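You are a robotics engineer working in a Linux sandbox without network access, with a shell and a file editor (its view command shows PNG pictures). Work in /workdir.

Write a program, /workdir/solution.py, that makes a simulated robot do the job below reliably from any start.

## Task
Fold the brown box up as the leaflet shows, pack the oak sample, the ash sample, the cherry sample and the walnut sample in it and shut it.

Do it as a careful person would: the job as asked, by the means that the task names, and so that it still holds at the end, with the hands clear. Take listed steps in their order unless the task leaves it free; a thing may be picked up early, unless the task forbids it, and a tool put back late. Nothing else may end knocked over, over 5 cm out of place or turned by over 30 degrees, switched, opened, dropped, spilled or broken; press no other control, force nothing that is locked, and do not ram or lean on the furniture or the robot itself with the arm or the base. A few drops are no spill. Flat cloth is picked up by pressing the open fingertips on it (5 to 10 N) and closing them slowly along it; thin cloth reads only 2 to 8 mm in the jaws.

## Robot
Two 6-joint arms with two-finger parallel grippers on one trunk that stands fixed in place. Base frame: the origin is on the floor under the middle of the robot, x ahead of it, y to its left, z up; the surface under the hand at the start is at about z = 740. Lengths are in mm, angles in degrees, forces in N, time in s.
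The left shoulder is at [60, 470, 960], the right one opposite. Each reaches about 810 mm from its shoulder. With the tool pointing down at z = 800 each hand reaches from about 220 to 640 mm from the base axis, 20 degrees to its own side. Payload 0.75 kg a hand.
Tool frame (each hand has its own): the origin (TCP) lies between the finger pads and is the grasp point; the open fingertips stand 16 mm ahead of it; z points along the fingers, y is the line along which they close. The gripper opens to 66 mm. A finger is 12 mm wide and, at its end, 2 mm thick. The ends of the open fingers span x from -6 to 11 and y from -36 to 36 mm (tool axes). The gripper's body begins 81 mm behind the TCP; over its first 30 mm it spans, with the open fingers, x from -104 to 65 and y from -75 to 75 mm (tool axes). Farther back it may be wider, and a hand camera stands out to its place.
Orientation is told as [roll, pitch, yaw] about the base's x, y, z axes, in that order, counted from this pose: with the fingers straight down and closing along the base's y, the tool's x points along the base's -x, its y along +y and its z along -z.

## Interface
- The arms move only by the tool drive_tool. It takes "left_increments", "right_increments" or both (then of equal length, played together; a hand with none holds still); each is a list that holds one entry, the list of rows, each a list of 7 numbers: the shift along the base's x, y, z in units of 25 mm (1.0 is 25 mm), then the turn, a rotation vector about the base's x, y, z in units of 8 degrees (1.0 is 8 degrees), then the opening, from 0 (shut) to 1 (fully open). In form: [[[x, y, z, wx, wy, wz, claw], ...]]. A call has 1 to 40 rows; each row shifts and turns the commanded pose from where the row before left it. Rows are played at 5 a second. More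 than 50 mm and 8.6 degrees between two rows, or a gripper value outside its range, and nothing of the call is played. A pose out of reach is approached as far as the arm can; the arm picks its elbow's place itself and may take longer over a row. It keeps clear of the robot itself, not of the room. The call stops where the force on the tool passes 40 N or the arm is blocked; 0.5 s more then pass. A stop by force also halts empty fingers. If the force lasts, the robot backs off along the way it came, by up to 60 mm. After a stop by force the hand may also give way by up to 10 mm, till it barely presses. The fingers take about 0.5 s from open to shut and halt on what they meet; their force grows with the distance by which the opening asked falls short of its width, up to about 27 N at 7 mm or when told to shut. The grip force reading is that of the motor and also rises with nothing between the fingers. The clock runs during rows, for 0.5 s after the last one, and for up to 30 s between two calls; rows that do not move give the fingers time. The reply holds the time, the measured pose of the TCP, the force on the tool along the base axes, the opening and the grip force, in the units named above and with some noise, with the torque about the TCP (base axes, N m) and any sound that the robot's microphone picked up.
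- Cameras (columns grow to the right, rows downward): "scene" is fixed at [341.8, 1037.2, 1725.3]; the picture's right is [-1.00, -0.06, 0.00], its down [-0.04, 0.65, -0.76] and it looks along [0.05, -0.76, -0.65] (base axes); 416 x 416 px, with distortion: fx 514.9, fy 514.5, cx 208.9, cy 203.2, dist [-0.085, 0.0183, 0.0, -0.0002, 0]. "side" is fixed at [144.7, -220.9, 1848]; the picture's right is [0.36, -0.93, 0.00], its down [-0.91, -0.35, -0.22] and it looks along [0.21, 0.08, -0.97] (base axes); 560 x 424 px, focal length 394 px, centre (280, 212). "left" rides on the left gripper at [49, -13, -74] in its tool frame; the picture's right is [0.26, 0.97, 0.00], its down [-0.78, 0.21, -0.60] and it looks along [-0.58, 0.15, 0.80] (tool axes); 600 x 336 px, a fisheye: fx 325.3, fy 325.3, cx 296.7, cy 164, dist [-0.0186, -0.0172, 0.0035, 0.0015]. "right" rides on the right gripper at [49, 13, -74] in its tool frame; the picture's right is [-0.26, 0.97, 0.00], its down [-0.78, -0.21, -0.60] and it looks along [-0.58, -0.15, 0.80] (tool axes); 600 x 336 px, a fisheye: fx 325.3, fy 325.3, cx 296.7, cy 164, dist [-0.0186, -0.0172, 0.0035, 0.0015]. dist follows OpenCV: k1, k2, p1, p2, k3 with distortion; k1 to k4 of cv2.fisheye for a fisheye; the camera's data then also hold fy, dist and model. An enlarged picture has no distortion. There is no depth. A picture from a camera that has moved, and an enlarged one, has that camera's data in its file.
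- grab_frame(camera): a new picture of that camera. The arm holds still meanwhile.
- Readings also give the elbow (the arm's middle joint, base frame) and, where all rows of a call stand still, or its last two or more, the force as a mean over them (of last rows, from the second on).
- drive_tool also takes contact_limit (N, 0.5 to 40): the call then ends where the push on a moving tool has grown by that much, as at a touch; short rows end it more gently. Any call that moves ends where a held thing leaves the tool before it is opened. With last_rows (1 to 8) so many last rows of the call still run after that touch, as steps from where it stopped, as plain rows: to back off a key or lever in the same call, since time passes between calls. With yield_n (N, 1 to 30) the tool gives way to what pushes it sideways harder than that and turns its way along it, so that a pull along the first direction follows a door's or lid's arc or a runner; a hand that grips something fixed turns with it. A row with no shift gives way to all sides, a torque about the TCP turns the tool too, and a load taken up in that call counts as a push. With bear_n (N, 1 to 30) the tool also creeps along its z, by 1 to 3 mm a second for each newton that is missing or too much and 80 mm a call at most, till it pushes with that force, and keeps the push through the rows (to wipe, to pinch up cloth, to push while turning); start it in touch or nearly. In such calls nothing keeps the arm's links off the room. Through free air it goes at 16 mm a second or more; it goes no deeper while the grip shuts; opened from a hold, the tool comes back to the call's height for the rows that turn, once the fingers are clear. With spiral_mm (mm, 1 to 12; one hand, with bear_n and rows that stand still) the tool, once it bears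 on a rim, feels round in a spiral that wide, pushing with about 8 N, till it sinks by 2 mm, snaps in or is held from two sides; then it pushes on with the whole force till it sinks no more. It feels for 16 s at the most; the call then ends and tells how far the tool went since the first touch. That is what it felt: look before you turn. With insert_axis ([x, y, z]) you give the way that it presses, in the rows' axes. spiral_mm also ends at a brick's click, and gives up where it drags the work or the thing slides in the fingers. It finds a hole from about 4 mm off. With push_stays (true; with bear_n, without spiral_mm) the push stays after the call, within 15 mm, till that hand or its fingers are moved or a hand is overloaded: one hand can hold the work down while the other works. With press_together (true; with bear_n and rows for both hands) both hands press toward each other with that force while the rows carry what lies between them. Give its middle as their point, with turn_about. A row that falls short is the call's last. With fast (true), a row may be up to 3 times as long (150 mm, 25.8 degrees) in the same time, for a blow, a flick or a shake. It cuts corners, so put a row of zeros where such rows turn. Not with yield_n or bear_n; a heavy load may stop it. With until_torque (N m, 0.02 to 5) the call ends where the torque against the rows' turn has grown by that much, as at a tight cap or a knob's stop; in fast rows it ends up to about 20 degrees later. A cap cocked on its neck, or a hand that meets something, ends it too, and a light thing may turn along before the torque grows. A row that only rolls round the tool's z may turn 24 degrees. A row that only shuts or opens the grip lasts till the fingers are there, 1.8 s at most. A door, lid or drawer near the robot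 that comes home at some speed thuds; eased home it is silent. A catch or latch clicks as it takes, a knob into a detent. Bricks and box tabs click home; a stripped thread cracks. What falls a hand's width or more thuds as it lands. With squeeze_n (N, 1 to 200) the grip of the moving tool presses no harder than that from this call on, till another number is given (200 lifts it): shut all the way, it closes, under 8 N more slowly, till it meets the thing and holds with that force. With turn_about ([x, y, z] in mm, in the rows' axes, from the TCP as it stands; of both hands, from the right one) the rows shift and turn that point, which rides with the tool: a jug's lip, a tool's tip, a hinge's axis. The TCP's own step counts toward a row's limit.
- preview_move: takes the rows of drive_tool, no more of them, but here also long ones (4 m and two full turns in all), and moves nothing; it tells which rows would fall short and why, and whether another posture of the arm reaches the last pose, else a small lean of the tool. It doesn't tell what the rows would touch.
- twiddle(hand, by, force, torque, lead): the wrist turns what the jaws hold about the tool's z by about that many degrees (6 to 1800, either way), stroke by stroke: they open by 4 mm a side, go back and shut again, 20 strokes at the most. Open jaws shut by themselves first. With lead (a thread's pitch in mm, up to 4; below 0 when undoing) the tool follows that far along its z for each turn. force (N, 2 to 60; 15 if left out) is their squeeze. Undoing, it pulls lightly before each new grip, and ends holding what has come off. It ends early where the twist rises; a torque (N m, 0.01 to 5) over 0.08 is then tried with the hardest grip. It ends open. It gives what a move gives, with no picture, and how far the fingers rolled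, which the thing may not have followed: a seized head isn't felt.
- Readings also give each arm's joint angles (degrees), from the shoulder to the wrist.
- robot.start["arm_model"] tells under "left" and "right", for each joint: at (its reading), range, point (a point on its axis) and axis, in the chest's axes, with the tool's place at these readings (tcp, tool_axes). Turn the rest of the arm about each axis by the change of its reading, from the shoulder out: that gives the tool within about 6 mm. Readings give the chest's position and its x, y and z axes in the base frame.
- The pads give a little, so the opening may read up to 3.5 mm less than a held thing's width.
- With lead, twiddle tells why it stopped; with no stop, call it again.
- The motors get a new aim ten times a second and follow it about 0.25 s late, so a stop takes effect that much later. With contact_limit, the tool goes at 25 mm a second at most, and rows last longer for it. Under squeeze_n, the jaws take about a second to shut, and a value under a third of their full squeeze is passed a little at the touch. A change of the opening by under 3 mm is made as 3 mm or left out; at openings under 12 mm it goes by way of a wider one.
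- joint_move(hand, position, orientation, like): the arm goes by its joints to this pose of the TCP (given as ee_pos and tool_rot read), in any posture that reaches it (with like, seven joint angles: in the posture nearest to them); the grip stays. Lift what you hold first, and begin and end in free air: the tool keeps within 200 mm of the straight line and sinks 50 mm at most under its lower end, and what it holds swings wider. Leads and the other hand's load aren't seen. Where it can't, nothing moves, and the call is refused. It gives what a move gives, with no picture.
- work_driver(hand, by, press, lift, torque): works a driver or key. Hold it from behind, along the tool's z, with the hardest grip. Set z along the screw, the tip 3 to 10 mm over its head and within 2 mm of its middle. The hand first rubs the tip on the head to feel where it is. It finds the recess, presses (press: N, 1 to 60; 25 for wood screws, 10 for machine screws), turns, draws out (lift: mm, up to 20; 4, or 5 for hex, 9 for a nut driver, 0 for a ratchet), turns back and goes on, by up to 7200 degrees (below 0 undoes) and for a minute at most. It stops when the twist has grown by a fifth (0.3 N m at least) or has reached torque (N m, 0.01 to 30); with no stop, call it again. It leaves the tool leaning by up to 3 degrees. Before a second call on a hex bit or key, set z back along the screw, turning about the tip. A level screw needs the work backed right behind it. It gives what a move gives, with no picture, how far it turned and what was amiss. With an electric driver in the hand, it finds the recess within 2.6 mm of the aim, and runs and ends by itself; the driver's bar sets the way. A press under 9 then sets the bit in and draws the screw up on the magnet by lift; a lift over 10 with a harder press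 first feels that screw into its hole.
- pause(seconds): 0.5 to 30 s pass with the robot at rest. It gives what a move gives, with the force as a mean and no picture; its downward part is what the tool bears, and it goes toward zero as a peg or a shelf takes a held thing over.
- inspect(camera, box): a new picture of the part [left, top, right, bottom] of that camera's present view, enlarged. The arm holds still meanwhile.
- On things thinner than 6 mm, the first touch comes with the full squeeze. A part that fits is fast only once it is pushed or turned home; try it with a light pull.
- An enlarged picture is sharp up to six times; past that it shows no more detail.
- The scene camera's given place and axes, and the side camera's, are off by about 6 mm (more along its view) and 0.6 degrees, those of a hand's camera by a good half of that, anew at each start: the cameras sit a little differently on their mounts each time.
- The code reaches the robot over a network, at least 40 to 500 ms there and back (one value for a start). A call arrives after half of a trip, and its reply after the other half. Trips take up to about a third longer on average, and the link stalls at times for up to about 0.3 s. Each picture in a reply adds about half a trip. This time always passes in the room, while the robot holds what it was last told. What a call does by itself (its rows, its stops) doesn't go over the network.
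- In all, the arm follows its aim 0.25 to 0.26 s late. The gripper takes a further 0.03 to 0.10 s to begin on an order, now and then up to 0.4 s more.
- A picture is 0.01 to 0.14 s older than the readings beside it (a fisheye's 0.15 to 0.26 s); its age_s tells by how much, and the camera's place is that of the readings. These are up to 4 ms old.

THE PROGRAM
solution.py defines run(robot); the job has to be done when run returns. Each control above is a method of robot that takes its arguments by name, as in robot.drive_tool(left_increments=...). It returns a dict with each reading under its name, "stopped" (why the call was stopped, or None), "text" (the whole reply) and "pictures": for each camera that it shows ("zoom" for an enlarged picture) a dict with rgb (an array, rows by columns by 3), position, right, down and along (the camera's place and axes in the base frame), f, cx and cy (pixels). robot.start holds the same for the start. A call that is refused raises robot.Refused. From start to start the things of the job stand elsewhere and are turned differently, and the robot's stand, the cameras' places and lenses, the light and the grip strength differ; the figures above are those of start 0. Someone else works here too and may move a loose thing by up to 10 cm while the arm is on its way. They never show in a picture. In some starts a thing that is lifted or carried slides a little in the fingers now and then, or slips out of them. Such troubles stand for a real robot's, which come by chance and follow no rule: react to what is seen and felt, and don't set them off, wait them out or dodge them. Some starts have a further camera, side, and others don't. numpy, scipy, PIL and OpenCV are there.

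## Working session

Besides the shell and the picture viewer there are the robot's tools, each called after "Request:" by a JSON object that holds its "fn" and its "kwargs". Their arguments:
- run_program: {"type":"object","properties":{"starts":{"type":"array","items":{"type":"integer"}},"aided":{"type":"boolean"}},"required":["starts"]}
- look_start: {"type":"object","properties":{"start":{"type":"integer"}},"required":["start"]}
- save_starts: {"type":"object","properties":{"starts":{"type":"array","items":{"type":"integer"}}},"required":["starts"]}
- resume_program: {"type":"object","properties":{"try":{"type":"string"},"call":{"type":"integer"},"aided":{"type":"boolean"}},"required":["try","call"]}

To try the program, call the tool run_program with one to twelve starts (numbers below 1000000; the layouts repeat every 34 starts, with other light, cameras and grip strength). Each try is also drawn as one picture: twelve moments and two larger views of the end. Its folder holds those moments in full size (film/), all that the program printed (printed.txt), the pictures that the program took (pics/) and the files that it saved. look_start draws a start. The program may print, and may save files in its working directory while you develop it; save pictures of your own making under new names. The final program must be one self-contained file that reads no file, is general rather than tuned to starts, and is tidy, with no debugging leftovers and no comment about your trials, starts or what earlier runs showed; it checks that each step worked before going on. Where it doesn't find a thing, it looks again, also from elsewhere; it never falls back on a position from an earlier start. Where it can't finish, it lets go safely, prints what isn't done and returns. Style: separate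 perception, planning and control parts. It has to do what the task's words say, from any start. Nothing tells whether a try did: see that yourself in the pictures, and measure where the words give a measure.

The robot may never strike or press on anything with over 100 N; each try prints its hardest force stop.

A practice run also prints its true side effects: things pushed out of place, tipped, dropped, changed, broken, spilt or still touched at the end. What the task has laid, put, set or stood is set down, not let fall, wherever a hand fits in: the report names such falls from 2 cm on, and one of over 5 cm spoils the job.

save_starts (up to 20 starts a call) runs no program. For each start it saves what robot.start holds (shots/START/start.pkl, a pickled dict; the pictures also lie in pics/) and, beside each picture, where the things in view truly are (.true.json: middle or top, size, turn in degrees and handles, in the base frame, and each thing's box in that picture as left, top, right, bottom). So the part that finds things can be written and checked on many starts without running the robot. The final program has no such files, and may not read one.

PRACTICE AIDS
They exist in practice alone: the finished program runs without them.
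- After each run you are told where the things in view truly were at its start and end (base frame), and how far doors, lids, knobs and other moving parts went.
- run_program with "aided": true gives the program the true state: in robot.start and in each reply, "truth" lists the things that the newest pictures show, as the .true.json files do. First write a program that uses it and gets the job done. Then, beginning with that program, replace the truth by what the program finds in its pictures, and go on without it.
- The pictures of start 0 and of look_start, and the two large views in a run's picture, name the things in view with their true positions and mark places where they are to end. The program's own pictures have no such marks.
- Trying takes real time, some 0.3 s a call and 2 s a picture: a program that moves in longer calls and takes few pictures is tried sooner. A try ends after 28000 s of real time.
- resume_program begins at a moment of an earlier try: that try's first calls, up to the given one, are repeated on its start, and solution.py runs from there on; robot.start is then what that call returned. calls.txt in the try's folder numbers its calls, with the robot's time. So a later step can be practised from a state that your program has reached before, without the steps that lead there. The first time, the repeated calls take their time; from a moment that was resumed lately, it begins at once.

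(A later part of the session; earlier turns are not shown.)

```bash
cd /workdir && cat src/00_head.py src/10_geometry.py src/20_vision.py
```

```text
"""Fold a roll-end mailer box from its flat blank, pack four wood samples in it and shut it.

Lengths are in mm, angles in degrees. The parts are: geometry, perception, planning, control and the job.
"""
import math
import re
from contextlib import suppress
from functools import partial

import cv2
import numpy as np
from scipy.optimize import least_squares, linear_sum_assignment
from scipy.spatial.transform import Rotation


# ======================================================================================
# Geometry
# ======================================================================================

TABLE_Z = 740.0
X, Y, Z = np.eye(3)


def vec(*values):
    return np.array(values, float)


def unit(v):
    v = np.asarray(v, float)
    return v / np.linalg.norm(v)


def turn(axis, degrees):
    """Rotation matrix about an axis."""
    x, y, z = unit(axis)
    k = np.array([[0, -z, y], [z, 0, -x], [-y, x, 0]])
    a = math.radians(degrees)
    return np.eye(3) + math.sin(a) * k + (1 - math.cos(a)) * k @ k


def turn_by(rotvec):
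    return Rotation.from_rotvec(rotvec, degrees=True).as_matrix()


def turn_between(start, end):
    """Rotation vector that takes one orientation to another."""
    return Rotation.from_matrix(end @ start.T).as_rotvec(degrees=True)


def wrap(degrees):
    return (degrees + 180.0) % 360.0 - 180.0


class Pose:
    """A rigid placement: position p and axes R."""

    def __init__(self, p=(0, 0, 0), R=np.eye(3)):
        self.p = np.array(p, float)
        self.R = np.array(R, float)

    def __matmul__(self, other):
        if isinstance(other, Pose):
            return Pose(self.p + self.R @ other.p, self.R @ other.R)
        return np.asarray(other, float) @ self.R.T + self.p

    def inverse(self):
        return Pose(-self.R.T @ self.p, self.R.T)

    def shifted(self, by):
        return Pose(self.p + by, self.R)

    @property
    def yaw(self):
        return math.degrees(math.atan2(-self.R[0, 1], self.R[1, 1]))


def nudged(pose, by):
    """The pose shifted by the first three numbers and turned about its own origin by the last three."""
    return Pose(pose.p + by[:3], turn_by(by[3:]) @ pose.R)


def on_table(x, y, yaw):
    return Pose((x, y, TABLE_Z), turn(Z, yaw))


def box_frame(x, y, yaw):
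    """Under the middle of the box's floor: y toward the lid, z up, x away from the robot.

    With the lid on the right the frame is a mirrored one, so that one plan serves both ways round.
    """
    R = turn(Z, yaw)
    return Pose((x, y, TABLE_Z), R * vec(math.copysign(1, R[0, 0]), 1, 1))


CARD = 3.0
FLOOR_X, FLOOR_Y, WALL, LID = 86.5, 91.6, 50.0, 173.0
TAG = {1: "+", -1: "-"}
SAMPLE = vec(66, 46, 20)
SAMPLE_CORNERS = SAMPLE * np.array([(x, y, z) for z in (0, 1) for x, y in ((.5, .5), (-.5, .5), (-.5, -.5), (.5, -.5))])


def _whole(half):
    return half + [(-x, y) for x, y in reversed(half)]


def _panels():
    """name: (parent, point on the crease, crease's axis, outline on the flat blank)"""
    panels = {
        "floor": (None, (0, 0), X, _whole([(86.5, -91.6), (86.5, 91.6)])),
        "front": ("floor", (0, -91.6), -X, _whole([(88.5, -142.0), (88.5, -97.0), (86.5, -91.6)])),
        "top": ("front", (0, -141.6), -X, _whole([(84.3, -148.5), (84.8, -141.6)])),
        "inner": ("top", (0, -148.5), -X, _whole([(29, -196.6), (33, -199.6), (62, -199.6), (66, -196.6),
                                                   (80.5, -196.6), (84.2, -148.5)])),
        "back": ("floor", (0, 91.6), X, _whole([(86.8, 91.6), (86.8, 141.6)])),
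        "lid": ("back", (0, 141.6), X, _whole([(83, 141.6), (83, 314.6)])),
        "flap": ("lid", (0, 314.6), X, _whole([(77.5, 314.6), (65.4, 356.2)])),
    }
    for s, tag in TAG.items():
        def flip(points):
            return [(s * x, y) for x, y in points][::s]
        panels["side" + tag] = ("floor", (s * 86.5, 0), -s * Y,
                                flip([(86.5, -88.2), (137, -88.2), (137, 88.2), (86.5, 88.2)]))
        panels["front ear" + tag] = ("side" + tag, (s * 112, -88.2), -X,
                                     flip([(90.3, -148), (124.5, -148), (135.1, -128.5), (135.1, -88.2), (90.3, -88.2)]))
        panels["back ear" + tag] = ("side" + tag, (s * 112, 88.2), X,
                                    flip([(90.2, 88.2), (135, 88.2), (135, 125), (125, 145), (90.2, 145)]))
        panels["wing" + tag] = ("lid", (s * 82, 228), -s * Y,
                                flip([(82, 147.5), (90.8, 149.7), (97.5, 154), (107.5, 164.5), (116.4, 178),
                                      (124.2, 193.6), (124.2, 291.2), (82, 308.6)]))
    return panels


PANELS = _panels()

# What the front and the lid may look like when they are let go.
FRONT_SHAPES = [dict(front=89.5, top=89.5, inner=89.5)] + [dict(front=angle, top=60, inner=50) for angle in range(15, 80, 5)]
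LID_SHAPES = [dict(back=back, lid=gape - back, flap=np.interp(gape, (155, 165), (56, 88)))
              for gape in range(0, 181, 4) for back in [np.interp(gape, (0, 52, 106, 150), (0, 52, 52, 88))]]


def panel_poses(angles):
    """For each panel, the pose that takes its place on the flat blank to its place at these crease angles."""
    poses = {}
    for name, (parent, point, axis, _) in PANELS.items():
        if parent is None:
            poses[name] = Pose()
            continue
        R = turn(axis, angles.get(name, 0.0))
        crease = vec(*point, CARD / 2)
        poses[name] = poses[parent] @ Pose(crease - R @ crease, R)
    return poses


# The arms: waist, shoulder, elbow, forearm roll, wrist pitch, wrist roll.
SHOULDER = {"left": vec(60, 470, 960), "right": vec(60, -470, 960)}
SENSE = {"left": -1.0, "right": 1.0}
UPPER_ARM, FOREARM, HAND = vec(60, 0, 300), 300.0, 200.0
JOINT_RANGE = np.array([[-175, 175], [-104, 70], [2, 178], [-175, 175], [-105, 126], [-175, 175]], float)
WRIST_TO_TOOL = np.array([[0, 0, 1], [0, 1, 0], [-1, 0, 0.0]])
TOOL_DOWN = np.diag([-1.0, 1.0, -1.0])
OPENING, TIP = 66.0, 16.5


def arm_chain(hand, q):
    """Tool pose, joint axes and points on them at joint angles q."""
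    s = SENSE[hand]
    waist = turn(Z, s * q[0])
    elbow = SHOULDER[hand] + waist @ turn(Y, q[1]) @ UPPER_ARM
    forearm = waist @ turn(Y, q[1] + q[2] - 90)
    wrist = elbow + forearm[:, 0] * FOREARM
    rolled = forearm @ turn(X, s * q[3])
    R = rolled @ turn(Y, q[4]) @ turn(X, s * q[5]) @ WRIST_TO_TOOL
    axes = np.array([s * Z, waist[:, 1], waist[:, 1], s * forearm[:, 0], rolled[:, 1], s * R[:, 2]])
    points = np.array([SHOULDER[hand], SHOULDER[hand], elbow, wrist, wrist, wrist])
    return Pose(wrist + R[:, 2] * HAND, R), axes, points


def arm_joints(hand, tool):
    """Joint angles (elbow up, wrist bent down) for a tool pose, or None if it is out of reach."""
    s = SENSE[hand]
    w = tool.p - HAND * tool.R[:, 2] - SHOULDER[hand]
    upper, d = np.linalg.norm(UPPER_ARM), np.linalg.norm(w)
    if not 60 < d < upper + FOREARM - 0.5:
        return None
    azimuth, rise = math.degrees(math.atan2(w[1], w[0])), math.asin(w[2] / d)
    a = math.acos((upper ** 2 + d * d - FOREARM ** 2) / (2 * upper * d))
    b = math.acos((FOREARM ** 2 + d * d - upper ** 2) / (2 * FOREARM * d))
    shoulder = 90 - math.degrees(rise + a + math.atan2(UPPER_ARM[0], UPPER_ARM[2]))
    pitch = math.degrees(b - rise)
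    m = (turn(Z, azimuth) @ turn(Y, pitch)).T @ tool.R @ WRIST_TO_TOOL.T
    bend = math.degrees(math.acos(min(1.0, max(-1.0, m[0, 0]))))
    roll, spin = math.degrees(math.atan2(m[1, 0], -m[2, 0])), math.degrees(math.atan2(m[0, 1], m[0, 2]))
    return vec(s * azimuth, shoulder, pitch + 90 - shoulder, s * roll, bend, s * spin)


def tool_axes(along, closing):
    """Tool orientation with the fingers along one direction, closing as nearly as can be along another."""
    z = unit(along)
    y = unit(closing - z * np.dot(closing, z))
    return np.column_stack([np.cross(y, z), y, z])


# ======================================================================================
# Perception
# ======================================================================================

class View:
    """A picture with its camera: pose has the picture's right, down and viewing direction as axes.

    The layer card is 1 where card shows, -1 where the table does, and 0 elsewhere.
    """

    def __init__(self, picture, name, joints=None):
        self.name, self.joints = name, joints
        self.rgb = np.asarray(picture["rgb"])
        axes = np.column_stack([picture["right"], picture["down"], picture["along"]]).astype(float)
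        u, _, vt = np.linalg.svd(axes)
        self.pose = Pose(picture["position"], u @ vt)
        self.focal = vec(picture["f"], picture.get("fy", picture["f"]))
        self.centre = vec(picture["cx"], picture["cy"])
        self.dist = picture.get("dist")
        self.fisheye = picture.get("model") == "fisheye"
        self.size = vec(self.rgb.shape[1], self.rgb.shape[0])
        self.colour = cv2.GaussianBlur(self.rgb.astype(np.float32), (0, 0), 0.7)
        self.card = card_like(self.colour).astype(np.float32) - table_like(self.colour)

    def project(self, points, pose=None):
        """Pixels of base-frame points; points outside the lens's field come out far off the picture."""
        pose = pose or self.pose
        c = (np.asarray(points, float) - pose.p) @ pose.R
        if self.fisheye:
            r = np.maximum(np.hypot(c[..., 0], c[..., 1]), 1e-9)
            t = np.arctan2(r, c[..., 2])
            valid = t < 1.3
            bent = t * (1 + sum(k * t ** (2 * i + 2) for i, k in enumerate(self.dist)))
            n = c[..., :2] * (bent / r)[..., None]
        else:
            n = c[..., :2] / np.maximum(c[..., 2:], 1e-6)
            r2 = np.minimum((n * n).sum(-1), 4.0)
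            valid = (c[..., 2] > 1) & (r2 < 1.2)
            if self.dist is not None:
                k1, k2, p1, p2, k3 = self.dist
                x, y = n[..., 0], n[..., 1]
                g = 1 + r2 * (k1 + r2 * (k2 + r2 * k3))
                n = np.stack([x * g + 2 * p1 * x * y + p2 * (r2 + 2 * x * x),
                              y * g + p1 * (r2 + 2 * y * y) + 2 * p2 * x * y], -1)
        return np.where(valid[..., None], n * self.focal + self.centre, -1e4)

    def contains(self, pixels, margin=1.0):
        return ((pixels >= margin) & (pixels <= self.size - margin)).all(-1)

    def sample(self, pixels, layer=None):
        """The colours, or another layer's values, at pixels (rows x columns x 2); zero outside the picture."""
        p = (pixels - 0.5).astype(np.float32)
        return cv2.remap(self.colour if layer is None else layer, p[..., 0], p[..., 1], cv2.INTER_LINEAR)


def blueness(colour):
    """About 0.4 on the blue table, 0 on grey or black things and -0.25 on card, in light and shade alike."""
    return (colour[..., 2] - colour[..., 0]) / (colour[..., 2] + colour[..., 0] + 25.0)


def table_like(colour):
    return (blueness(colour) > np.interp(colour[..., 2], (180, 250), (0.13, 0.06))) & (colour[..., 2] > 40)


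def card_like(colour):
    return (blueness(colour) < -0.07) & (colour[..., 0] > 50)


def wood_like(colour):
    """True for card, too, and for the white labels."""
    return ~table_like(colour) & (colour[..., 0] > np.where(blueness(colour) < -0.1, 28, 110))


def table_grid(step, low=(100, -760), high=(900, 760), z=TABLE_Z):
    xs, ys = np.meshgrid(np.arange(low[0], high[0], step), np.arange(low[1], high[1], step), indexing="ij")
    return np.stack([xs, ys, np.full(xs.shape, float(z))], -1)


def find_blank(views, step=5.0):
    """Rough pose of the flat blank: its shape is matched to a top view made of all pictures."""
    grid = table_grid(step, (-300, -1000), (1100, 1000), TABLE_Z + CARD)
    card = sum(view.sample(view.project(grid), view.card) for view in views)
    half = int(400 / step)
    best = (-np.inf, None)
    for yaw in range(0, 360, 3):
        shape = np.zeros((2 * half + 1, 2 * half + 1), np.uint8)
        for _, _, _, outline in PANELS.values():
            points = np.array(outline) @ turn(Z, yaw)[:2, :2].T / step + half
            cv2.fillPoly(shape, [np.round(points[:, ::-1] * 16).astype(np.int32)], 1, shift=4)
        rim = (cv2.dilate(shape, np.ones((9, 9))) - shape).astype(np.float32)
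        score = cv2.matchTemplate(card, shape.astype(np.float32) - rim, cv2.TM_CCORR)
        _, top, _, (column, row) = cv2.minMaxLoc(score)
        if top > best[0]:
            best = (top, box_frame(*grid[row + half, column + half, :2], yaw))
    return best[1]


def _rim(outline, spacing=4.0):
    """Points round a panel on both its faces, and the way that its edge runs at each."""
    points, runs = [], []
    for a, b in zip(outline, np.roll(outline, -1, 0)):
        count = max(1, int(np.linalg.norm(b - a) / spacing))
        points += [a + (b - a) * i / count for i in range(count)]
        runs += [unit(b - a) * (i > 0) for i in range(count)]
    points, runs = np.array(points), np.column_stack([runs, np.zeros(len(runs))])
    return np.array([np.column_stack([points, np.full(len(points), z)]) for z in (0, CARD)]), np.array([runs, runs])


RIMS = {name: _rim(np.array(panel[3], float)) for name, panel in PANELS.items()}


def silhouette(view, camera, angles, scale=1):
    """Mask of the box in a picture; the camera's pose is given in the box's frame."""
    mask = np.zeros((view.size[::-1] * scale).astype(int), np.uint8)
    poses = panel_poses(angles)
    for name in PANELS:
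        pixels = view.project(poses[name] @ RIMS[name][0], camera)
        pixels = pixels[:, (pixels[..., 0] > -1e3).all(0)]
        if pixels.shape[1] > 2:
            pixels = np.round((np.clip(pixels, -3e3, 3e3) * scale - 0.5) * 8).astype(np.int32)
            for face in (pixels[0], pixels[1], (pixels[0] + pixels[1]) // 2):
                cv2.fillPoly(mask, [np.ascontiguousarray(face)], 1, shift=3)
    return mask


def edge_offsets(view, pixels, normals, reach, inside=card_like):
    """How far along its normal each pixel is from a step from a thing to the table, and where there is a clear one."""
    steps = np.arange(-reach - 4, reach + 4.01, 0.5)
    colour = view.sample(pixels[:, None] + steps[None, :, None] * normals[:, None])
    contrast = colour[..., 2] - colour[..., 0]
    inner, outer = slice(0, -12), slice(12, None)
    fits = inside(colour)[:, inner] & table_like(colour)[:, outer]
    rise = np.where(fits, contrast[:, 8:-4] - contrast[:, 4:-8], -1.0)
    rise = rise * np.exp(-0.5 * (steps[6:-6] / (1.2 * reach)) ** 2)
    index = rise.argmax(1)
    rows = np.arange(len(pixels))
    window = contrast[rows[:, None], index[:, None] + np.arange(13)]
    slope = np.maximum(np.diff(window, axis=1), 0) ** 2 + 1e-6
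    offset = steps[index] + 0.25 + 0.5 * (slope @ np.arange(12)) / slope.sum(1)
    return offset, (rise[rows, index] > 4) & view.contains(pixels + offset[:, None] * normals, 4)


def outline_points(view, camera, angles):
    """Points of the box that lie on its outline in a picture, with pixels and outward normals."""
    poses = panel_poses(angles)
    points = np.vstack([(poses[name] @ RIMS[name][0]).reshape(-1, 3) for name in PANELS])
    runs = np.vstack([RIMS[name][1].reshape(-1, 3) @ poses[name].R.T for name in PANELS])
    pixels = view.project(points, camera)
    along = view.project(points + runs, camera) - pixels
    length = np.linalg.norm(along, axis=1)
    keep = view.contains(pixels, 8) & (length > 0.05) & (length < 20)
    points, pixels = points[keep], pixels[keep]
    across = along[keep][:, ::-1] * vec(1, -1) / length[keep, None]
    mask = silhouette(view, camera, angles, 3)

    def covered(distance):
        columns, rows = ((pixels + distance * across) * 3).astype(int).T
        return mask[rows, columns] > 0

    ahead = ~covered(0.6) & ~covered(4) & covered(-4)
    behind = ~covered(-0.6) & ~covered(-4) & covered(4)
    across[behind] *= -1
    return points[ahead | behind], pixels[ahead | behind], across[ahead | behind]


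def softened(residuals, scale):
    """Residuals whose squares add up to a loss that grows only slowly for outliers."""
    return np.sign(residuals) * np.sqrt(np.log1p((residuals / scale) ** 2))


ASKEW = 0.08


class Survey:
    """A Kalman filter over the joints' reading errors, the cameras' mounting errors and the box's place."""

    SLOTS = {"left": slice(0, 12), "right": slice(12, 24), "scene": slice(24, 30), "side": slice(30, 36)}
    BOX = slice(36, 39)
    PICTURE_NOISE = np.diag(vec(0.6, 0.6, 0.6, 0.12, 0.12, 0.12) ** 2)

    def __init__(self):
        self.angles = {}
        self.forget()

    def forget(self):
        arm = [0.8, 0.8, 0.8, 2.0, 2.0, 2.0] + [2.5] * 3 + [0.35] * 3
        fixed = [7.0] * 3 + [0.7] * 3
        self.state = np.zeros(39)
        self.spread = np.diag(np.square(arm * 2 + fixed * 2 + [0.0] * 3))

    @property
    def box(self):
        return box_frame(*self.state[self.BOX])

    def offsets(self, hand):
        return self.state[self.SLOTS[hand]][:6]

    def unsettle(self, mm, degrees, box=None):
        """The box may have moved by about so much, from where it was or from a new guess."""
        if box is not None:
            self.state[self.BOX] = (*box.p[:2], box.yaw)
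        self.spread[self.BOX, self.BOX] += np.diag(vec(mm, mm, degrees) ** 2)

    def camera(self, view, state=None):
        """Where the camera truly was."""
        errors = (self.state if state is None else state)[self.SLOTS[view.name]]
        if view.joints is None:
            return nudged(view.pose, errors)
        mount = arm_chain(view.name, view.joints)[0].inverse() @ view.pose
        return arm_chain(view.name, view.joints + errors[:6])[0] @ nudged(mount, errors[6:])

    def camera_in_box(self, view, state=None):
        state = self.state if state is None else state
        return box_frame(*state[self.BOX]).inverse() @ self.camera(view, state)

    def absorb(self, view):
        """Fits the box's outline to a picture and learns from it. Tells whether it fitted."""
        guess = self.camera_in_box(view)
        moved = [self.camera_in_box(view, self.state + 0.01 * e) for e in np.eye(len(self.state))]
        slope = np.array([np.r_[m.p - guess.p, turn_between(guess.R, m.R)] for m in moved]).T / 0.01
        expected = slope @ self.spread @ slope.T + self.PICTURE_NOISE
        root = np.linalg.cholesky(expected)
        x = np.zeros(6)
        for reach in (36, 24, 16, 10, 6, 4, 3):
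            points, pixels, normals = outline_points(view, nudged(guess, root @ x), self.angles)
            if len(points) < 25:
                return False
            offset, clear = edge_offsets(view, pixels, normals, reach)
            if clear.sum() < 25:
                return False
            points, normals, found = points[clear], normals[clear], (pixels + offset[:, None] * normals)[clear]

            def misfit(x):
                gaps = ((view.project(points, nudged(guess, root @ x)) - found) * normals).sum(1)
                return np.r_[0.5 * softened(gaps, max(0.7, reach / 5)), x]

            fit = least_squares(misfit, x, max_nfev=20)
            x = fit.x
        self.quality = (clear.sum(), len(clear), np.median(np.abs(fit.fun[:-6])) * 1.4, np.linalg.norm(x))
        if np.median(np.abs(fit.fun[:-6])) > 0.4 or np.linalg.norm(x) > 7:
            return False
        gain = self.spread @ slope.T @ np.linalg.inv(expected)
        self.state = self.state + gain @ root @ x
        self.spread = self.spread - gain @ (expected - root @ np.linalg.inv(fit.jac.T @ fit.jac) @ root.T) @ gain.T
        return True

    def missing(self, view):
        """The share of the box, as far as a picture should show it, in whose place there is table."""
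        mask = cv2.erode(silhouette(view, self.camera_in_box(view), self.angles), np.ones((5, 5)))
        seen = view.card[mask > 0]
        return (seen < 0).sum() / (np.abs(seen).sum() + 300)

    def seek(self, views):
        """The pose near the last one in which the box, folded as it is, covers the most card and the least table."""
        poses = panel_poses(self.angles)
        points = np.vstack([poses[name] @ (0.8 * rim[1, ::6] + 0.2 * rim[1].mean(0)) for name, (rim, _) in RIMS.items()])
        shifts = table_grid(10, (-120, -120), (121, 121), 0).reshape(-1, 1, 3)
        frames = [box_frame(*self.box.p[:2], self.box.yaw + spin) for spin in range(-32, 33, 4)]
        scores = np.array([sum(view.sample(view.project(frame @ points + shifts, self.camera(view)), view.card).sum(1)
                               for view in views) for frame in frames])
        frame, shift = np.unravel_index(scores.argmax(), scores.shape)
        return frames[frame].shifted(shifts[shift, 0])

    def fitting(self, views, shapes):
        """Those of these sets of crease angles with which the box's outline fits the pictures."""
        scores = np.array([sum(view.card[silhouette(view, self.camera_in_box(view), {**self.angles, **shape}) > 0].sum()
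                               for view in views) for shape in shapes])
        self.scores = scores
        return [shape for shape, score in zip(shapes, scores) if score > scores.max() - 100]

    def crease_angle(self, view, name, top=112):
        """The highest angle of a crease that fits the box's outline in a picture."""
        return self.fitting([view], [{name: angle} for angle in range(0, top + 1, 2)])[-1][name]

    def ear_angle(self, view, name):
        """An ear is seen against card: this is the angle at which its rim lies on the strongest edges."""
        camera, points, runs = self.camera_in_box(view), RIMS[name][0].mean(0), RIMS[name][1][0]
        free = (np.abs(points[:, 1]) > FLOOR_Y + 15) & runs.any(1)

        def strength(angle):
            pose = panel_poses({**self.angles, name: angle})[name]
            pixels = view.project(pose @ points[free], camera)
            along = view.project(pose @ (points + runs)[free], camera) - pixels
            across = along[:, ::-1] * vec(1, -1) / (np.linalg.norm(along, axis=1, keepdims=True) + 1e-6)
            colour = view.sample(pixels[:, None] + np.arange(-6, 7, 3)[:, None] * across[:, None])
            steps = np.abs(np.diff(np.log(colour + 10), axis=1)).max(2).sum(1)
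            lit = colour.max(2).min(1) > 22
            return np.minimum(steps[lit], 0.8).sum() / (lit.sum() + 6)

        return max(range(-45, 124, 3), key=strength)
```

```bash
cd /workdir && cat src/30_samples.py src/40_planning.py
```

```text
class Chart:
    """A top view of the table made of several pictures: where it is bare, and where wood lies on it."""

    STEP, CORNER = 4.0, vec(100, -760)
    GROUND = table_grid(STEP, CORNER)

    def __init__(self, views, survey):
        self.bare = np.zeros(self.GROUND.shape[:2], bool)
        wood, table = np.zeros((2, *self.bare.shape), np.float32)
        self.colour = np.zeros(self.GROUND.shape, np.float32)
        for view in views:
            camera = survey.camera(view)
            self.bare |= table_like(view.sample(view.project(self.GROUND, camera)))
            points = self.GROUND + 0.7 * SAMPLE[2] * Z
            pixels = view.project(points, camera)
            colour = view.sample(pixels)
            box = silhouette(view, survey.camera_in_box(view), survey.angles)
            hidden = cv2.remap(cv2.dilate(box, np.ones((5, 5))), *np.float32(pixels.transpose(2, 0, 1)), cv2.INTER_NEAREST)
            steep = camera.p[2] - points[..., 2] > 0.4 * np.linalg.norm(camera.p - points, axis=2)
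            woody = wood_like(colour) & steep & (hidden == 0)
            wood += woody
            table += table_like(colour) & steep
            self.colour += colour * woody[..., None]
        self.colour /= np.maximum(wood, 1)[..., None]
        self.woody = (wood - table) / (wood + table + 0.1)

    def cells(self, points):
        """Row and column of base-frame points."""
        cells = np.round((np.asarray(points)[..., :2] - self.CORNER) / self.STEP).astype(int)
        return tuple(np.moveaxis(np.clip(cells, 0, np.array(self.bare.shape) - 1), -1, 0))

    def covered(self, outlines):
        """Mask of the cells under these convex outlines."""
        mask = np.zeros(self.bare.shape, np.uint8)
        for outline in outlines:
            cv2.fillConvexPoly(mask, cv2.convexHull(np.column_stack(self.cells(outline)[::-1]).astype(np.int32)), 1)
        return mask > 0

    def room(self, mask):
        """How far each cell is from the nearest one of a mask."""
        return cv2.distanceTransform((~mask).astype(np.uint8), cv2.DIST_L2, 5) * self.STEP

    def blocks(self, least=0.62):
        """Rough poses of sample-sized pieces of wood with table round them, the clearest first."""
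        offsets = np.stack(np.mgrid[-16:17, -16:17], -1) * self.STEP
        yaws, scores = range(0, 180, 10), []
        for yaw in yaws:
            beyond = (np.abs(offsets @ turn(Z, yaw)[:2, :2]) - SAMPLE[:2] / 2).max(-1)
            inside, around = beyond < -1, (beyond > 7) & (beyond < 19)
            scores.append(cv2.filter2D(self.woody, -1, (inside / inside.sum() - around / around.sum()) / 2))
        best, which = np.max(scores, 0), np.argmax(scores, 0)
        found = []
        while best.max() > least:
            cell = np.unravel_index(best.argmax(), best.shape)
            found.append(on_table(*self.GROUND[cell][:2], yaws[which[cell]]))
            best[np.linalg.norm(self.GROUND - self.GROUND[cell], axis=2) < SAMPLE[1]] = 0
        return found

    def named(self, poses):
        """Tells four samples apart: cherry and walnut are the red ones, walnut darker; oak is yellower than ash."""
        def tint(pose):
            return np.median(self.colour[self.cells(pose @ (SAMPLE_CORNERS * 0.7))], axis=0) + 1

        poses = sorted(poses, key=lambda pose: tint(pose)[0] / tint(pose)[1])
        oak, ash = sorted(poses[:2], key=lambda pose: tint(pose)[2] / tint(pose)[1])
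        walnut, cherry = sorted(poses[2:], key=lambda pose: tint(pose)[0])
        return {"oak": oak, "ash": ash, "cherry": cherry, "walnut": walnut}


def fit_sample(view, camera, guess):
    """The pose of a sample from its outline against the table, or None if that does not fit."""
    x = vec(*guess.p[:2], guess.yaw)
    shares = np.linspace(0.1, 0.9, 14)[:, None, None]
    for reach in (14, 8, 5, 3):
        corners = view.project(on_table(*x) @ SAMPLE_CORNERS, camera)
        starts = cv2.convexHull(np.float32(corners), returnPoints=False)[:, 0]
        ends = np.roll(starts, -1)
        points = (SAMPLE_CORNERS[starts] * (1 - shares) + SAMPLE_CORNERS[ends] * shares).reshape(-1, 3)
        normals = np.tile([unit(side[::-1] * (1, -1)) for side in corners[ends] - corners[starts]], (len(shares), 1))
        pixels = view.project(on_table(*x) @ points, camera)
        offset, clear = edge_offsets(view, pixels, normals, reach, lambda colour: ~table_like(colour))
        if clear.mean() < 0.45:
            return None

        def gaps(x):
            return (((view.project(on_table(*x) @ points, camera) - pixels) * normals).sum(1) - offset)[clear]

        x = least_squares(gaps, x, loss="cauchy", f_scale=reach / 3, max_nfev=20).x
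    return on_table(*x) if np.median(np.abs(gaps(x))) < 2 else None


# ======================================================================================
# Planning
# ======================================================================================

class Aim:
    """A tool pose with the opening, and a push (base axes, N) that a point of the tool is to exert."""

    def __init__(self, tool, opening, push=(0, 0, 0), at=(0, 0, TIP)):
        self.tool, self.opening = tool, float(opening)
        self.push, self.at = np.array(push, float), np.array(at, float)

    def copy(self, opening=None, push=None, shift=(0, 0, 0)):
        return Aim(self.tool.shifted(shift), self.opening if opening is None else opening,
                   self.push if push is None else push, self.at)

    def placed(self, frame):
        """The same aim in the base frame. In a mirrored frame the two fingers change places."""
        tool, swap = frame @ self.tool, vec(1, np.sign(np.linalg.det(frame.R)), 1)
        return Aim(Pose(tool.p, tool.R * swap), self.opening, frame.R @ self.push, self.at * swap)

    def toward(self, other, t):
        tool = nudged(self.tool, t * np.r_[other.tool.p - self.tool.p, turn_between(self.tool.R, other.tool.R)])
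        return Aim(tool, *(a + t * (b - a) for a, b in
                           ((self.opening, other.opening), (self.push, other.push), (self.at, other.at))))


def distance(a, b):
    """How far two tool poses are apart, with a degree counted as a millimetre and a half."""
    return math.hypot(np.linalg.norm(a.p - b.p), 1.5 * np.linalg.norm(turn_between(a.R, b.R)))


def straight(start, aims, speed=1.0):
    """One aim for each row, along straight pieces, with a gentle start and end."""
    aims = [start, *aims]
    lengths = [max(np.linalg.norm(b.tool.p - a.tool.p) / 12, np.linalg.norm(turn_between(a.tool.R, b.tool.R)) / 4,
                   abs(b.opening - a.opening) / 25, np.linalg.norm(b.push - a.push) / 7, 1e-3) / speed
               for a, b in zip(aims, aims[1:])]
    marks = np.r_[0, np.cumsum(lengths)]
    places = np.interp(eased(marks[-1]) * marks[-1], marks, np.arange(len(aims)))
    return [aims[i].toward(aims[i + 1], s - i) for s in places for i in [min(int(s), len(aims) - 2)]]


def eased(rows):
    """Shares of a way at the end of each row, for a way that takes so many rows at full speed."""
    steps = np.ones(math.ceil(rows) + (rows > 2))
    if rows > 2:
        steps[[0, -1]] = 0.5
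    return np.cumsum(steps) / steps.sum()


# Outermost points of the gripper with its cameras, in the tool's frame.
HULL = np.array([(x, s * y, z) for s in (1, -1) for x, y, z in
                 [(6, 36, 17), (-6, 36, 17), (20, 76, -72), (-20, 76, -72), (20, 76, -100), (-20, 76, -100),
                  (65, 28, -66), (65, 28, -88), (-60, 25, -115), (-113, 25, -115), (-113, 25, -158)]], float)


def clearance(box, angles, start, end, least):
    """How high the fingertips have to go between two points, to pass over the box."""
    poses = panel_poses(angles)
    points = box @ np.vstack([poses[name] @ RIMS[name][0][1] for name in PANELS])
    way = (end - start)[:2]
    shares = np.clip((points - start)[:, :2] @ way / (way @ way + 1), 0, 1)
    near = np.linalg.norm((points - start)[:, :2] - shares[:, None] * way, axis=1) < 110
    return max(least, points[near, 2].max(initial=0) - TABLE_Z + 30)


def within_reach(hand, tool, reach=592.0):
    """The pose drawn toward the shoulder, on its level, as far as the arm needs."""
    wrist = tool.p - HAND * tool.R[:, 2] - SHOULDER[hand]
    excess = np.linalg.norm(wrist[:2]) - math.sqrt(max(reach ** 2 - wrist[2] ** 2, 0.0))
    return tool.shifted(-max(excess, 0.0) * unit(wrist * vec(1, 1, 0)))


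def detour(hand, start, end, height):
    """A way through free air: up, across by the joints and down."""
    def raised(aim):
        tool = aim.tool.shifted(Z * max(0.0, TABLE_Z + height - (aim.tool @ HULL)[:, 2].min()))
        return Aim(within_reach(hand, tool), aim.opening, at=aim.at)

    first, last = raised(start), raised(end)
    q0, q1 = arm_joints(hand, first.tool), arm_joints(hand, last.tool)
    across = [raised(Aim(arm_chain(hand, q0 + t * (q1 - q0))[0], first.opening + t * (last.opening - first.opening)))
              for t in np.linspace(0, 1, 13)[1:]]
    return straight(start, [first, *across, end], speed=1.8)


def upright(camera_side):
    """Fingers straight down, with the hand's camera toward this side."""
    return np.column_stack([camera_side, np.cross(-Z, camera_side), -Z])


def leaning(R, toward, degrees):
    """The same hand with its upper end leant toward a level direction."""
    return turn(np.cross(Z, toward), degrees) @ R


def fingertip(point, R, opening=0.0, side=None, push=(0, 0, 0)):
    """The aim that puts the shut fingers' tip, or that of the open finger on this side, at a point."""
    at = vec(0, 0 if side is None else np.sign(R[:, 1] @ side) * opening / 2, TIP)
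    return Aim(Pose(point - R @ at, R), opening, push, at)


def facing(hand, point, lean=0.0, tilt=0.0, spin=0.0):
    """The arm's easiest orientation at a point, leant toward its shoulder, tilted aside and spun about the fingers."""
    back = unit((SHOULDER[hand] - point) * vec(1, 1, 0))
    return turn(back, SENSE[hand] * tilt) @ leaning(turn(Z, SENSE[hand] * spin) @ upright(back), back, lean)


def comfortable(hand, tool):
    """Whether the arm takes this pose, and one above it, with room to spare.

    That is, in its joints, toward its own stand, and toward the far side of the table, where the leaflet leans.
    """
    x, y, z = (tool @ HULL).T
    near = np.hypot(x - SHOULDER[hand][0], y - SHOULDER[hand][1]).min() < 90 or (x[z < 900] < 190).any()
    far = (x > np.where(np.abs(y) < 340, max(585, tool.p[0] + 25) + 0.3 * (z - TABLE_Z), np.inf))[2:].any()
    postures = [arm_joints(hand, tool.shifted(up * Z)) for up in (0, 100)]
    return not near and not far and all(
        q is not None and q[2] > 33 and q[4] > 14 and (np.abs(q - JOINT_RANGE.mean(1)) < np.ptp(JOINT_RANGE, axis=1) / 2 - 8).all()
        for q in postures)


def viewing(point, R, distance):
    """The aim from which the hand's camera sees a point between the open fingers, from this distance."""
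    return Aim(Pose(point - R @ (vec(49, 0, -74) + distance * vec(-0.5, 0, 0.865)), R), OPENING)


def standing_by(hand):
    point = vec(400, -420 * SENSE[hand], TABLE_Z + 130)
    return fingertip(point, facing(hand, point), OPENING)


def between(start, end, t):
    return box_frame(*(start.p + t * (end.p - start.p))[:2], start.yaw + t * wrap(end.yaw - start.yaw))


def working_place(box):
    """Where the blank is folded: square to the robot, within reach of both hands."""
    return box_frame(397, -66, 2) if box.R[1, 1] > 0 else box_frame(397, 66, 178)


def sliding_aims(hand, points, opening, press):
    """Aims that slide a thing along these points by pressing on it, or None if the arm cannot."""
    push = press * (0.35 * unit(points[-1] - points[0] + 1e-6 * X) - Z)

    def aim(point, lean):
        return fingertip(point, facing(hand, (points[0] + points[-1]) / 2, lean), opening, push=push)

    first, last = ([lean for lean in (0, 10, -10, 20, -20, 30, -30, 40, 45) if comfortable(hand, aim(point, lean).tool)]
                   for point in (points[0], points[-1]))
    leans = min(((a, b) for a in first for b in last if abs(a - b) <= 20), key=np.ptp, default=None)
    return leans and [aim(point, lean) for point, lean in zip(points, np.linspace(*leans, len(points)))]


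def dragging_aims(hand, frames, ys):
    """Aims that drag the blank through these frames, by the first spot at these ys that stays over the table."""
    for spot in (vec(x, y, CARD) for y in ys for x in (0, 60, -60, 100, -100)):
        points = [frame @ spot for frame in frames]
        aims = points[0][0] > 275 and sliding_aims(hand, points, 0, 8)
        if aims:
            return aims
    raise Trouble(f"the {hand} hand cannot reach the blank")


def work_zone(start, end):
    """What the blank sweeps on its way from one pose to another, and what the fingers need in front of it."""
    outlines = [np.insert(np.array(panel[3], float), 2, 0, axis=1) for panel in PANELS.values()]
    return ([between(start, end, t) @ outline for t in np.linspace(0, 1, 16) for outline in outlines]
            + [end @ [(-30, -230, 0), (30, -230, 0), (0, 0, 0)]])


GRIP_LEAN = 10.0


def gripping_aim(hand, sample, opening=OPENING):
    """The jaws across a sample, the hand leaning along it; None if the arm cannot take it where it lies."""
    along = sample.R[:, 0] * np.sign(sample.R[:, 0] @ (SHOULDER[hand] - sample.p))
    for side in (along, -along):
        aim = fingertip(sample.p + 8 * Z, leaning(upright(side), side, GRIP_LEAN), opening)
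        if comfortable(hand, aim.tool):
            return aim
    return None


def sample_view(hand, sample):
    """The aim from which to measure a sample: with the hand turned as for the grip, else as steep as the arm can."""
    middle, grip = sample.p + SAMPLE[2] / 2 * Z, gripping_aim(hand, sample)
    for R in ([grip.tool.R] if grip else []) + [facing(hand, middle, lean) for lean in (0, -15, -30, 10, 20, 30)]:
        for distance in (230, 290):
            aim = viewing(middle, R, distance)
            if comfortable(hand, aim.tool):
                return aim
    raise Trouble(f"the {hand} hand cannot look at {np.round(middle)}")


def parking_place(chart, hand, sample, taken):
    """The nearest place, away from the cells that are taken, where a sample is easy to get at."""
    ground = chart.GROUND
    reach = np.linalg.norm((ground - SHOULDER[hand])[..., :2], axis=2)
    room = np.minimum.reduce([chart.room(taken) - 75, reach - 360, 520 - reach, ground[..., 0] - 320, 520 - ground[..., 0]])
    cost = np.linalg.norm(ground - sample.p, axis=2) + 30 * np.maximum(-room, 0)
    for point in ground.reshape(-1, 3)[np.argsort(cost, axis=None)[:600:3]]:
        place = Pose(point, facing(hand, point) @ TOOL_DOWN)
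        if gripping_aim(hand, place):
            return place
    raise Trouble("there is no room on the table")


def slide_into_reach(chart, hand, sample, blocked):
    """Aims that slide a sample by the shortest free straight way to where it can be taken."""
    top = sample.p + SAMPLE[2] * Z
    outline = sample @ SAMPLE_CORNERS
    blocked = blocked & ~chart.covered([outline])
    for length in range(50, 300, 25):
        for way in (turn(Z, a) @ unit((SHOULDER[hand] - top) * vec(1, 1, 0)) for a in sorted(range(-180, 180, 15), key=abs)):
            if (all(gripping_aim(hand, sample.shifted(way * (length - short))) for short in (0, 30))
                    and not blocked[chart.covered([np.vstack([outline, outline + way * (length + 10)])])].any()):
                aims = sliding_aims(hand, [top + way * length * t for t in (0, *eased(length / 10))], 28, 8)
                if aims:
                    return aims
    raise Trouble("a sample lies out of reach")


def pressing(spot, toward, lean, lift=0.0, press=0.0):
    """Both fingertips on the card at a spot, the hand leaning out of the other's way."""
    R = leaning(upright(Y), toward, lean)
    at = vec(5.5 * toward[1], 0, TIP)
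    return Aim(Pose(spot + (CARD + lift) * Z - R @ at, R), 50.0, -press * Z, at)


def crease_moment(angle, length):
    """What it takes, in N mm, to fold a crease of this length to an angle."""
    return 0.8 * length * min(1.0, (angle + 5) / 20)


class Fold:
    """The aims, in the box's frame, that raise a flat panel and fold it over."""

    def __init__(self, name, crease, outward, width, length, R, inset=10.0, stiff_from=180.0):
        self.name, self.crease, self.outward, self.R = name, crease, outward, R
        self.width, self.length, self.inset, self.stiff_from = width, length, inset, stiff_from
        self.span = width + inset - 1

    def nip(self, roll, opening, lift=0.0, out=0.0, press=0.0, inward=0.0):
        """One finger presses inside the crease; the other takes the free edge and rises as the hand rolls."""
        R = leaning(self.R, -self.outward, roll)
        return fingertip(self.crease + (out - self.inset) * self.outward + (CARD + lift) * Z, R, opening,
                         -self.outward, -press * Z - inward * self.outward)

    def direction(self, angle):
        return self.outward * math.cos(math.radians(angle)) + Z * math.sin(math.radians(angle))

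    def foot(self, out, press=0.0, inward=0.0):
        """The outer fingertip on the table, so far beyond the free edge."""
        return fingertip(self.crease + (self.width + out) * self.outward + (press == 0) * 4 * Z, self.R, OPENING,
                         self.outward, -press * Z - inward * self.outward)

    def behind(self, angle, depth=10.0, gap=0.0, effort=1.0):
        """The outer finger lies behind the panel at this angle, its tip so deep below the free edge."""
        normal = self.direction(angle + 90)
        edge = self.crease + CARD / 2 * (Z - normal) + (self.width - 1.5 + gap) * self.direction(angle)
        moment = crease_moment(angle, self.length) * (1 + max(0.0, angle - self.stiff_from) / 4)
        push = effort * (normal * moment / (self.width - depth) - self.direction(angle) * np.interp(angle, (55, 85), (4, 0)))
        return fingertip(edge - depth * self.direction(max(angle, 83.5)), self.R, OPENING, self.outward, push)


def side_fold(side, y):
    """Far over, a side gets stiff, as its ears come to bear on the flat walls."""
    return Fold("side" + TAG[side], vec(side * FLOOR_X, y, 0), side * X, 50.5, 176, upright(Y), stiff_from=134)


def wing_fold(side):
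    return Fold("wing" + TAG[side], vec(side * 82, 245, 0), side * X, 42.2, 161, upright(-Y))


def flap_fold():
    return Fold("flap", vec(0, 314.6, 0), Y, 41.6, 155, upright(-X))


def ear_aim(side, end, angle, effort=1.0):
    """A fingertip low down behind the ear of this side (-1, 1) and end of the box, with the ear at this angle."""
    along, ahead = (turn(Z, side * end * a) @ (end * Y) for a in (angle, angle + 90))
    point = vec(side * 90, end * 88.2, 12 + 13 * max(0.0, -side * along[0])) + 47 * along - CARD / 2 * ahead
    lean = (22 if side > 0 else np.interp(angle, (0, 90), (0, 16))) * end * Y + 12 * side * X * (end * along[1])
    R = leaning(turn(Z, side * end * max(angle, 0) / 2) @ upright(end * Y), lean, np.linalg.norm(lean))
    return fingertip(point, R, 45.0, -ahead, effort * ahead * crease_moment(max(angle, 0), 70) / 47)


def rising(angle):
    """The direction of a panel in front of the box that has been raised to this angle."""
    return vec(0, -math.cos(math.radians(angle)), math.sin(math.radians(angle)))


def on_roll(raised, top, inner, place):
    """A point on the outside of the inner wall, so far from its crease, with the three front creases at these angles."""
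    return (vec(0, -FLOOR_Y, CARD / 2) + WALL * rising(raised) + 6.9 * rising(raised + top)
            + place * rising(raised + top + inner) - CARD / 2 * rising(raised + top + inner + 90))


def on_wall(raised, height):
    """A point on the outside of the front wall."""
    return vec(0, -FLOOR_Y, CARD / 2) + height * rising(raised) - CARD / 2 * rising(raised + 90)


def at_front(lean):
    """The jaws closing along the box, the hand leaning away from its front."""
    return leaning(upright(-X), -Y, lean)


def scooping_aim(raised, top, inner, push=0.0, gap=0.0):
    """The outer finger under the inner wall's edge."""
    direction = raised + top + inner
    tip = on_roll(raised, top, inner, 48 + gap) - 9 * rising(max(direction, 48.5))
    return fingertip(tip, at_front(35), OPENING, -Y, push * rising(direction + 90))


def leading_aim(raised, top, inner, opening, push=(0, 0), gap=0.0):
    """The back of the finger on the box's side leads the inner wall's edge up and over."""
    direction = raised + top + inner
    tip = on_roll(raised, top, inner, 48 + gap) - 16 * rising(max(direction, np.interp(direction, (50, 100), (104, 116))))
    return fingertip(tip - 2 * Y, at_front(np.interp(direction, (50, 100), (12, 0))), opening, Y, (0, *push))


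def curling_aim(raised, top, inner, force, gap=0.0):
    """That finger's tip pushes the inner wall toward the front wall's foot, so that the top's outer crease gives."""
    tip = on_roll(raised, top, inner, 33) - gap * rising(raised + top + inner + 90)
    return fingertip(tip, at_front(0), 50, Y, force * unit(on_wall(raised, 0) - tip))


def raising_aim(raised, push=2.5, gap=0.0):
    """The outer finger under the front wall, the other beyond the inner wall."""
    tip = on_wall(raised, WALL + 1) - 10 * rising(max(raised, 54.5)) - gap * Y
    return fingertip(tip, at_front(42), OPENING, -Y, push * rising(raised + 90))


def folding_aim(top, inner, press, gap=0.0, place=39.0):
    """One fingertip on the upright front wall, the other on the inner wall, so far from its crease."""
    tip = on_roll(90, top, inner, place) - gap * rising(180 + top + inner)
    other = on_wall(90, min(38.0, tip[2] - 3.5))
    span = tip - other
    return fingertip(other, at_front(math.degrees(math.atan2(span[2], span[1]))), np.linalg.norm(span), -Y, -press * Z)


def pinching_aim(height, opening, lean, press=0.0):
    """The jaws on the foot of the front wall and of the inner wall."""
    return fingertip(vec(0, max(opening, 10) / 2 - 93.1, height), at_front(lean), opening, push=-press * Z)


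def opening_out(angle):
    """The direction of a panel behind the box that has been raised to this angle."""
    return vec(0, math.cos(math.radians(angle)), math.sin(math.radians(angle)))


def on_lid(back, lid, place, flap=0.0, down=0.0):
    """A point in the lid so far from its hinge, or from there down the flap, with the creases at these angles."""
    return (vec(0, FLOOR_Y, CARD / 2) + WALL * opening_out(back) + place * opening_out(back + lid)
            + down * opening_out(back + lid + flap))


def lifting_aim(back, opening, gap=0.0):
    """The jaws on the folded flap, with the back wall at this angle."""
    lid = min(back / 2, 9.0)
    along = 64 + 0.6 * (back + lid)
    tip = on_lid(back, lid, LID, along - back - lid, 17 + gap)
    return fingertip(tip, leaning(upright(-X), Y, 90 - along), opening, push=min(back / 10, 1.5) * opening_out(back + lid))


def swinging_aim(angle, flip=1, bent=0.0):
    """Both fingertips behind the lid, with the back wall's and the lid's creases together at this angle.

    A lid whose crease is bent already gets pushed at its hinge until the back wall stands, lest its wings hit the ears.
    """
    back = min(angle - max(min(0.1 * angle, 10), bent), 90)
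    place, push = np.interp(angle, (62, 95, 150), (150, 105, 70)), np.interp(angle, (10, 30, 95, 150), (0, 0.8, 1.2, 1.7))
    if bent > 15:
        place, push = np.interp(angle, (min(90 + bent, 148), 155), (4, 55)), np.interp(back, (45, 90), (0, 2.5))
    behind = opening_out(angle - 90)
    tip = on_lid(back, angle - back, place) + CARD / 2 * behind
    R, at = leaning(upright(flip * Y), Y, np.interp(angle, (100, 150), (45, 51))), vec(-5.5 * flip, 0, TIP)
    return Aim(Pose(tip - R @ at, R), OPENING, -behind * push, at)


def tucking_aim(ajar, flap, down=28.0, gap=0.0):
    """One fingertip on the lid, which is ajar by this angle, the other so far down the flap, folded to its angle."""
    opening, lid = 52.0, 90 - ajar
    outside = opening_out(lid + flap)
    tip = on_lid(90, lid, LID, flap, down) + CARD / 2 * outside
    drop = (on_lid(90, lid, LID) - tip) @ opening_out(lid) + CARD / 2
    R = leaning(upright(-X), -Y, math.degrees(math.asin(drop / opening)) - ajar)
    push = -opening_out(lid) - outside * np.interp(flap, (55, 92), (0, 125)) / max(down, 24)
    return fingertip(tip + gap * Z, R, opening, -Y, push * (gap == 0))


def backstop_aim(y, height, press=0.0):
    """Both fingertips behind the back wall."""
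    R, at = leaning(upright(-Y), Y, 15), vec(5.5, 0, TIP)
    return Aim(Pose(vec(0, y, height) - R @ at, R), OPENING, -press * Z, at)
```

```bash
cd /workdir && cat src/50_control.py
```

```text
# ======================================================================================
# Control
# ======================================================================================

class Trouble(Exception):
    """A step did not come off."""


class Slipped(Trouble):
    """What a hand carried has left it."""


class Arm:
    """One arm. Turns true tool poses into orders that allow for its sag, friction and softness."""

    FRICTION = vec(0.2, 0.64, 0.34, 0.07, 0.0, 0.15)
    GIVE = np.degrees(1 / vec(46, 200, 190, 100, 90, 10.4))
    TRAIL = vec(0.25, 0.0, 0.0, 0.05, 0.45, 0.2)

    def __init__(self, hand, survey, reading):
        self.hand, self.survey = hand, survey
        self.note(reading)
        self.opening = min(OPENING, self.width)
        self.heading = np.zeros(6)
        self.goal = self.joints
        self.order = self.joints + self.sag(self.joints)
        self.aim = Aim(self.tool, self.opening)

    def note(self, reading):
        R = Rotation.from_euler("xyz", reading[self.hand + "_tool_rot"], degrees=True).as_matrix() @ TOOL_DOWN
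        listed = np.delete(np.array(reading[self.hand + "_joint angles"], float), 2)
        exact = arm_joints(self.hand, Pose(reading[self.hand + "_ee_pos"], R))
        self.joints = exact if exact is not None and np.abs(exact - listed).max() < 1 else listed
        self.width = reading[self.hand + "_gripper_width"]
        self.force = np.array(reading[self.hand + "_contact_force"], float)

    @property
    def tool(self):
        return arm_chain(self.hand, self.joints + self.survey.offsets(self.hand))[0]

    @property
    def astray(self):
        """How far the tool is from its aim."""
        return distance(self.tool, self.aim.tool)

    @property
    def pushing(self):
        return self.aim.push.any()

    @property
    def loaded(self):
        """Whether the jaws are shut on something as wide as a sample."""
        return self.opening == 0 and abs(self.width + 1.5 - SAMPLE[1]) < 5

    def sag(self, q):
        tool, _, points = arm_chain(self.hand, q)
        elbow, wrist, hand = (np.linalg.norm((p - points[0])[:2]) for p in (points[2], points[3], tool @ (-110 * Z)))
        return vec(0, -(0.9 * elbow + 0.9 * wrist + 1.9 * hand) / 1000, -0.2, 0, 0, 0)

    def bend(self, q, aim):
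        """How far beyond the goal the joints have to be told to go, to push as wanted."""
        tool, axes, points = arm_chain(self.hand, q)
        return self.GIVE * (np.cross(axes, (tool @ aim.at - points) / 1000) @ aim.push)

    def solve(self, tool):
        q = arm_joints(self.hand, tool)
        if q is None:
            raise Trouble(f"the {self.hand} hand cannot reach {np.round(tool.p)}")
        return q - self.survey.offsets(self.hand)

    def rows(self, aims):
        """Rows for drive_tool that pass through these aims, one row each."""
        rows = []
        for aim in aims:
            goal = self.solve(aim.tool)
            step = goal - self.goal
            self.heading = np.clip(self.heading + step / 0.15, -1, 1)
            order = goal + self.sag(goal) + self.FRICTION * self.heading + self.bend(goal, aim)
            rows.append(self.row(order + self.TRAIL * step * (aim is not aims[-1]), aim.opening))
            self.goal, self.aim = goal, aim
        return rows

    def row(self, order, opening):
        before, after = arm_chain(self.hand, self.order)[0], arm_chain(self.hand, order)[0]
        shift, spin = after.p - before.p, turn_between(before.R, after.R)
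        share = min(1.0, 49.5 / max(np.linalg.norm(shift), 1e-9), 8.5 / max(np.linalg.norm(spin), 1e-9))
        if share < 1:
            order = arm_joints(self.hand, nudged(before, share * np.r_[shift, spin]))
        self.order, self.opening = order, opening
        return [float(v) for v in (*(share * shift / 25), *(share * spin / 8), np.clip(opening / OPENING, 0, 1))]

    def anchor(self, trust=1.0):
        """At rest, the joints show where the standing order truly lies, given that the push is as planned."""
        shown = self.joints + self.sag(self.joints) + self.FRICTION * self.heading + self.bend(self.joints, self.aim)
        self.order = self.order + trust * (shown - self.order)
        self.goal = self.joints

    def halted(self):
        """After a stop, the arm is told to stay where it stands, and pushes no more."""
        self.heading, self.aim = np.zeros(6), Aim(self.tool, self.opening)
        self.anchor()


class Rig:
    """Both arms and the cameras."""

    def __init__(self, robot):
        self.robot, self.survey = robot, Survey()
        self.arms = {hand: Arm(hand, self.survey, robot.start) for hand in SHOULDER}
        self.reply, self.clicks = robot.start, 0

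    def play(self, ways, rest=1, carrying=False, **options):
        """Plays a list of aims for each arm that is to move, together."""
        count = max((len(aims) + rest for aims in ways.values()), default=0)
        ways = {arm: aims + [aims[-1].copy() for _ in range(count - len(aims))] for arm, aims in ways.items()}
        done = 0
        while done < count:
            standing = {arm: arm.aim for arm in self.arms.values() if arm not in ways}
            self.drive({arm: arm.rows(aims[done:done + 40]) for arm, aims in ways.items()}, **options)
            stop = self.reply["stopped"]
            if not stop:
                if "out of reach" in self.reply["text"] and max(arm.astray for arm in ways) > 30:
                    for arm in ways:
                        arm.halted()
                    raise Trouble("a pose is out of reach")
                done += 40
                continue
            for arm in self.arms.values():
                arm.halted()
            pressing_on = {arm: arm.rows([aim, aim.copy()]) for arm, aim in standing.items() if aim.push.any()}
            if pressing_on:
                self.drive(pressing_on)
            if "left the tool" not in stop:
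                raise Trouble(stop)
            if carrying:
                raise Slipped("a sample slipped from the fingers")
            row = re.search(r"row (\d+)", stop)
            done += max(1, int(row.group(1)) - 1) if row else 40

    def drive(self, rows, **options):
        try:
            self.reply = self.robot.drive_tool(**{arm.hand + "_increments": [r] for arm, r in rows.items()}, **options)
        except self.robot.Refused as refusal:
            for arm in rows:
                arm.halted()
            raise Trouble(f"a move was refused ({refusal})") from refusal
        self.clicks += sum(line.count("click") for line in self.reply["text"].splitlines() if "heard" in line)
        for arm in self.arms.values():
            arm.note(self.reply)

    def move(self, arm, *aims, speed=1.0, **options):
        self.play({arm: straight(arm.aim, aims, speed)}, **options)

    def settle(self, arm, **options):
        """Takes out what is left of the error, in free air."""
        for _ in range(3):
            if arm.astray < 2:
                return
            arm.anchor(0.75)
            self.play({arm: [arm.aim]}, **options)

    def travel(self, goals, least=95.0, **options):
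        """Takes hands through free air to these aims, over the box and at least so high over the table."""
        ways = {}
        for arm, aim in goals.items():
            if arm.pushing:
                self.lift(arm, 30)
            height = clearance(self.survey.box, self.survey.angles, arm.tool.p, aim.tool.p, least)
            ways[arm] = detour(arm.hand, arm.aim, aim, height)
        self.play(ways, rest=2, **options)
        for arm in goals:
            arm.anchor()

    def lift(self, arm, by):
        """Stops pushing and goes straight up."""
        free = arm.aim.copy(push=(0, 0, 0))
        self.move(arm, free, free.copy(shift=by * Z), speed=1.5, rest=0)

    def grip(self, arm, opening, rest=2, **options):
        self.play({arm: [arm.aim.copy(opening=opening)]}, rest=rest, **options)

    def let_go(self):
        """Sets down what a hand still carries, and takes both hands up, off the work."""
        for arm in self.arms.values():
            if arm.loaded:
                with suppress(Trouble):
                    self.move(arm, arm.aim.copy(shift=(TABLE_Z + 22 - arm.tool.p[2]) * Z), contact_limit=10)
            with suppress(Trouble):
                self.move(arm, arm.aim.copy(opening=max(arm.opening, min(arm.width + 14, OPENING)), push=(0, 0, 0)), squeeze_n=200)
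                self.lift(arm, max(TABLE_Z + 110 - arm.tool.p[2], 10))

    def look(self, camera):
        picture = self.robot.grab_frame(camera=camera)["pictures"][camera]
        return View(picture, camera, self.arms[camera].joints if camera in self.arms else None)
```

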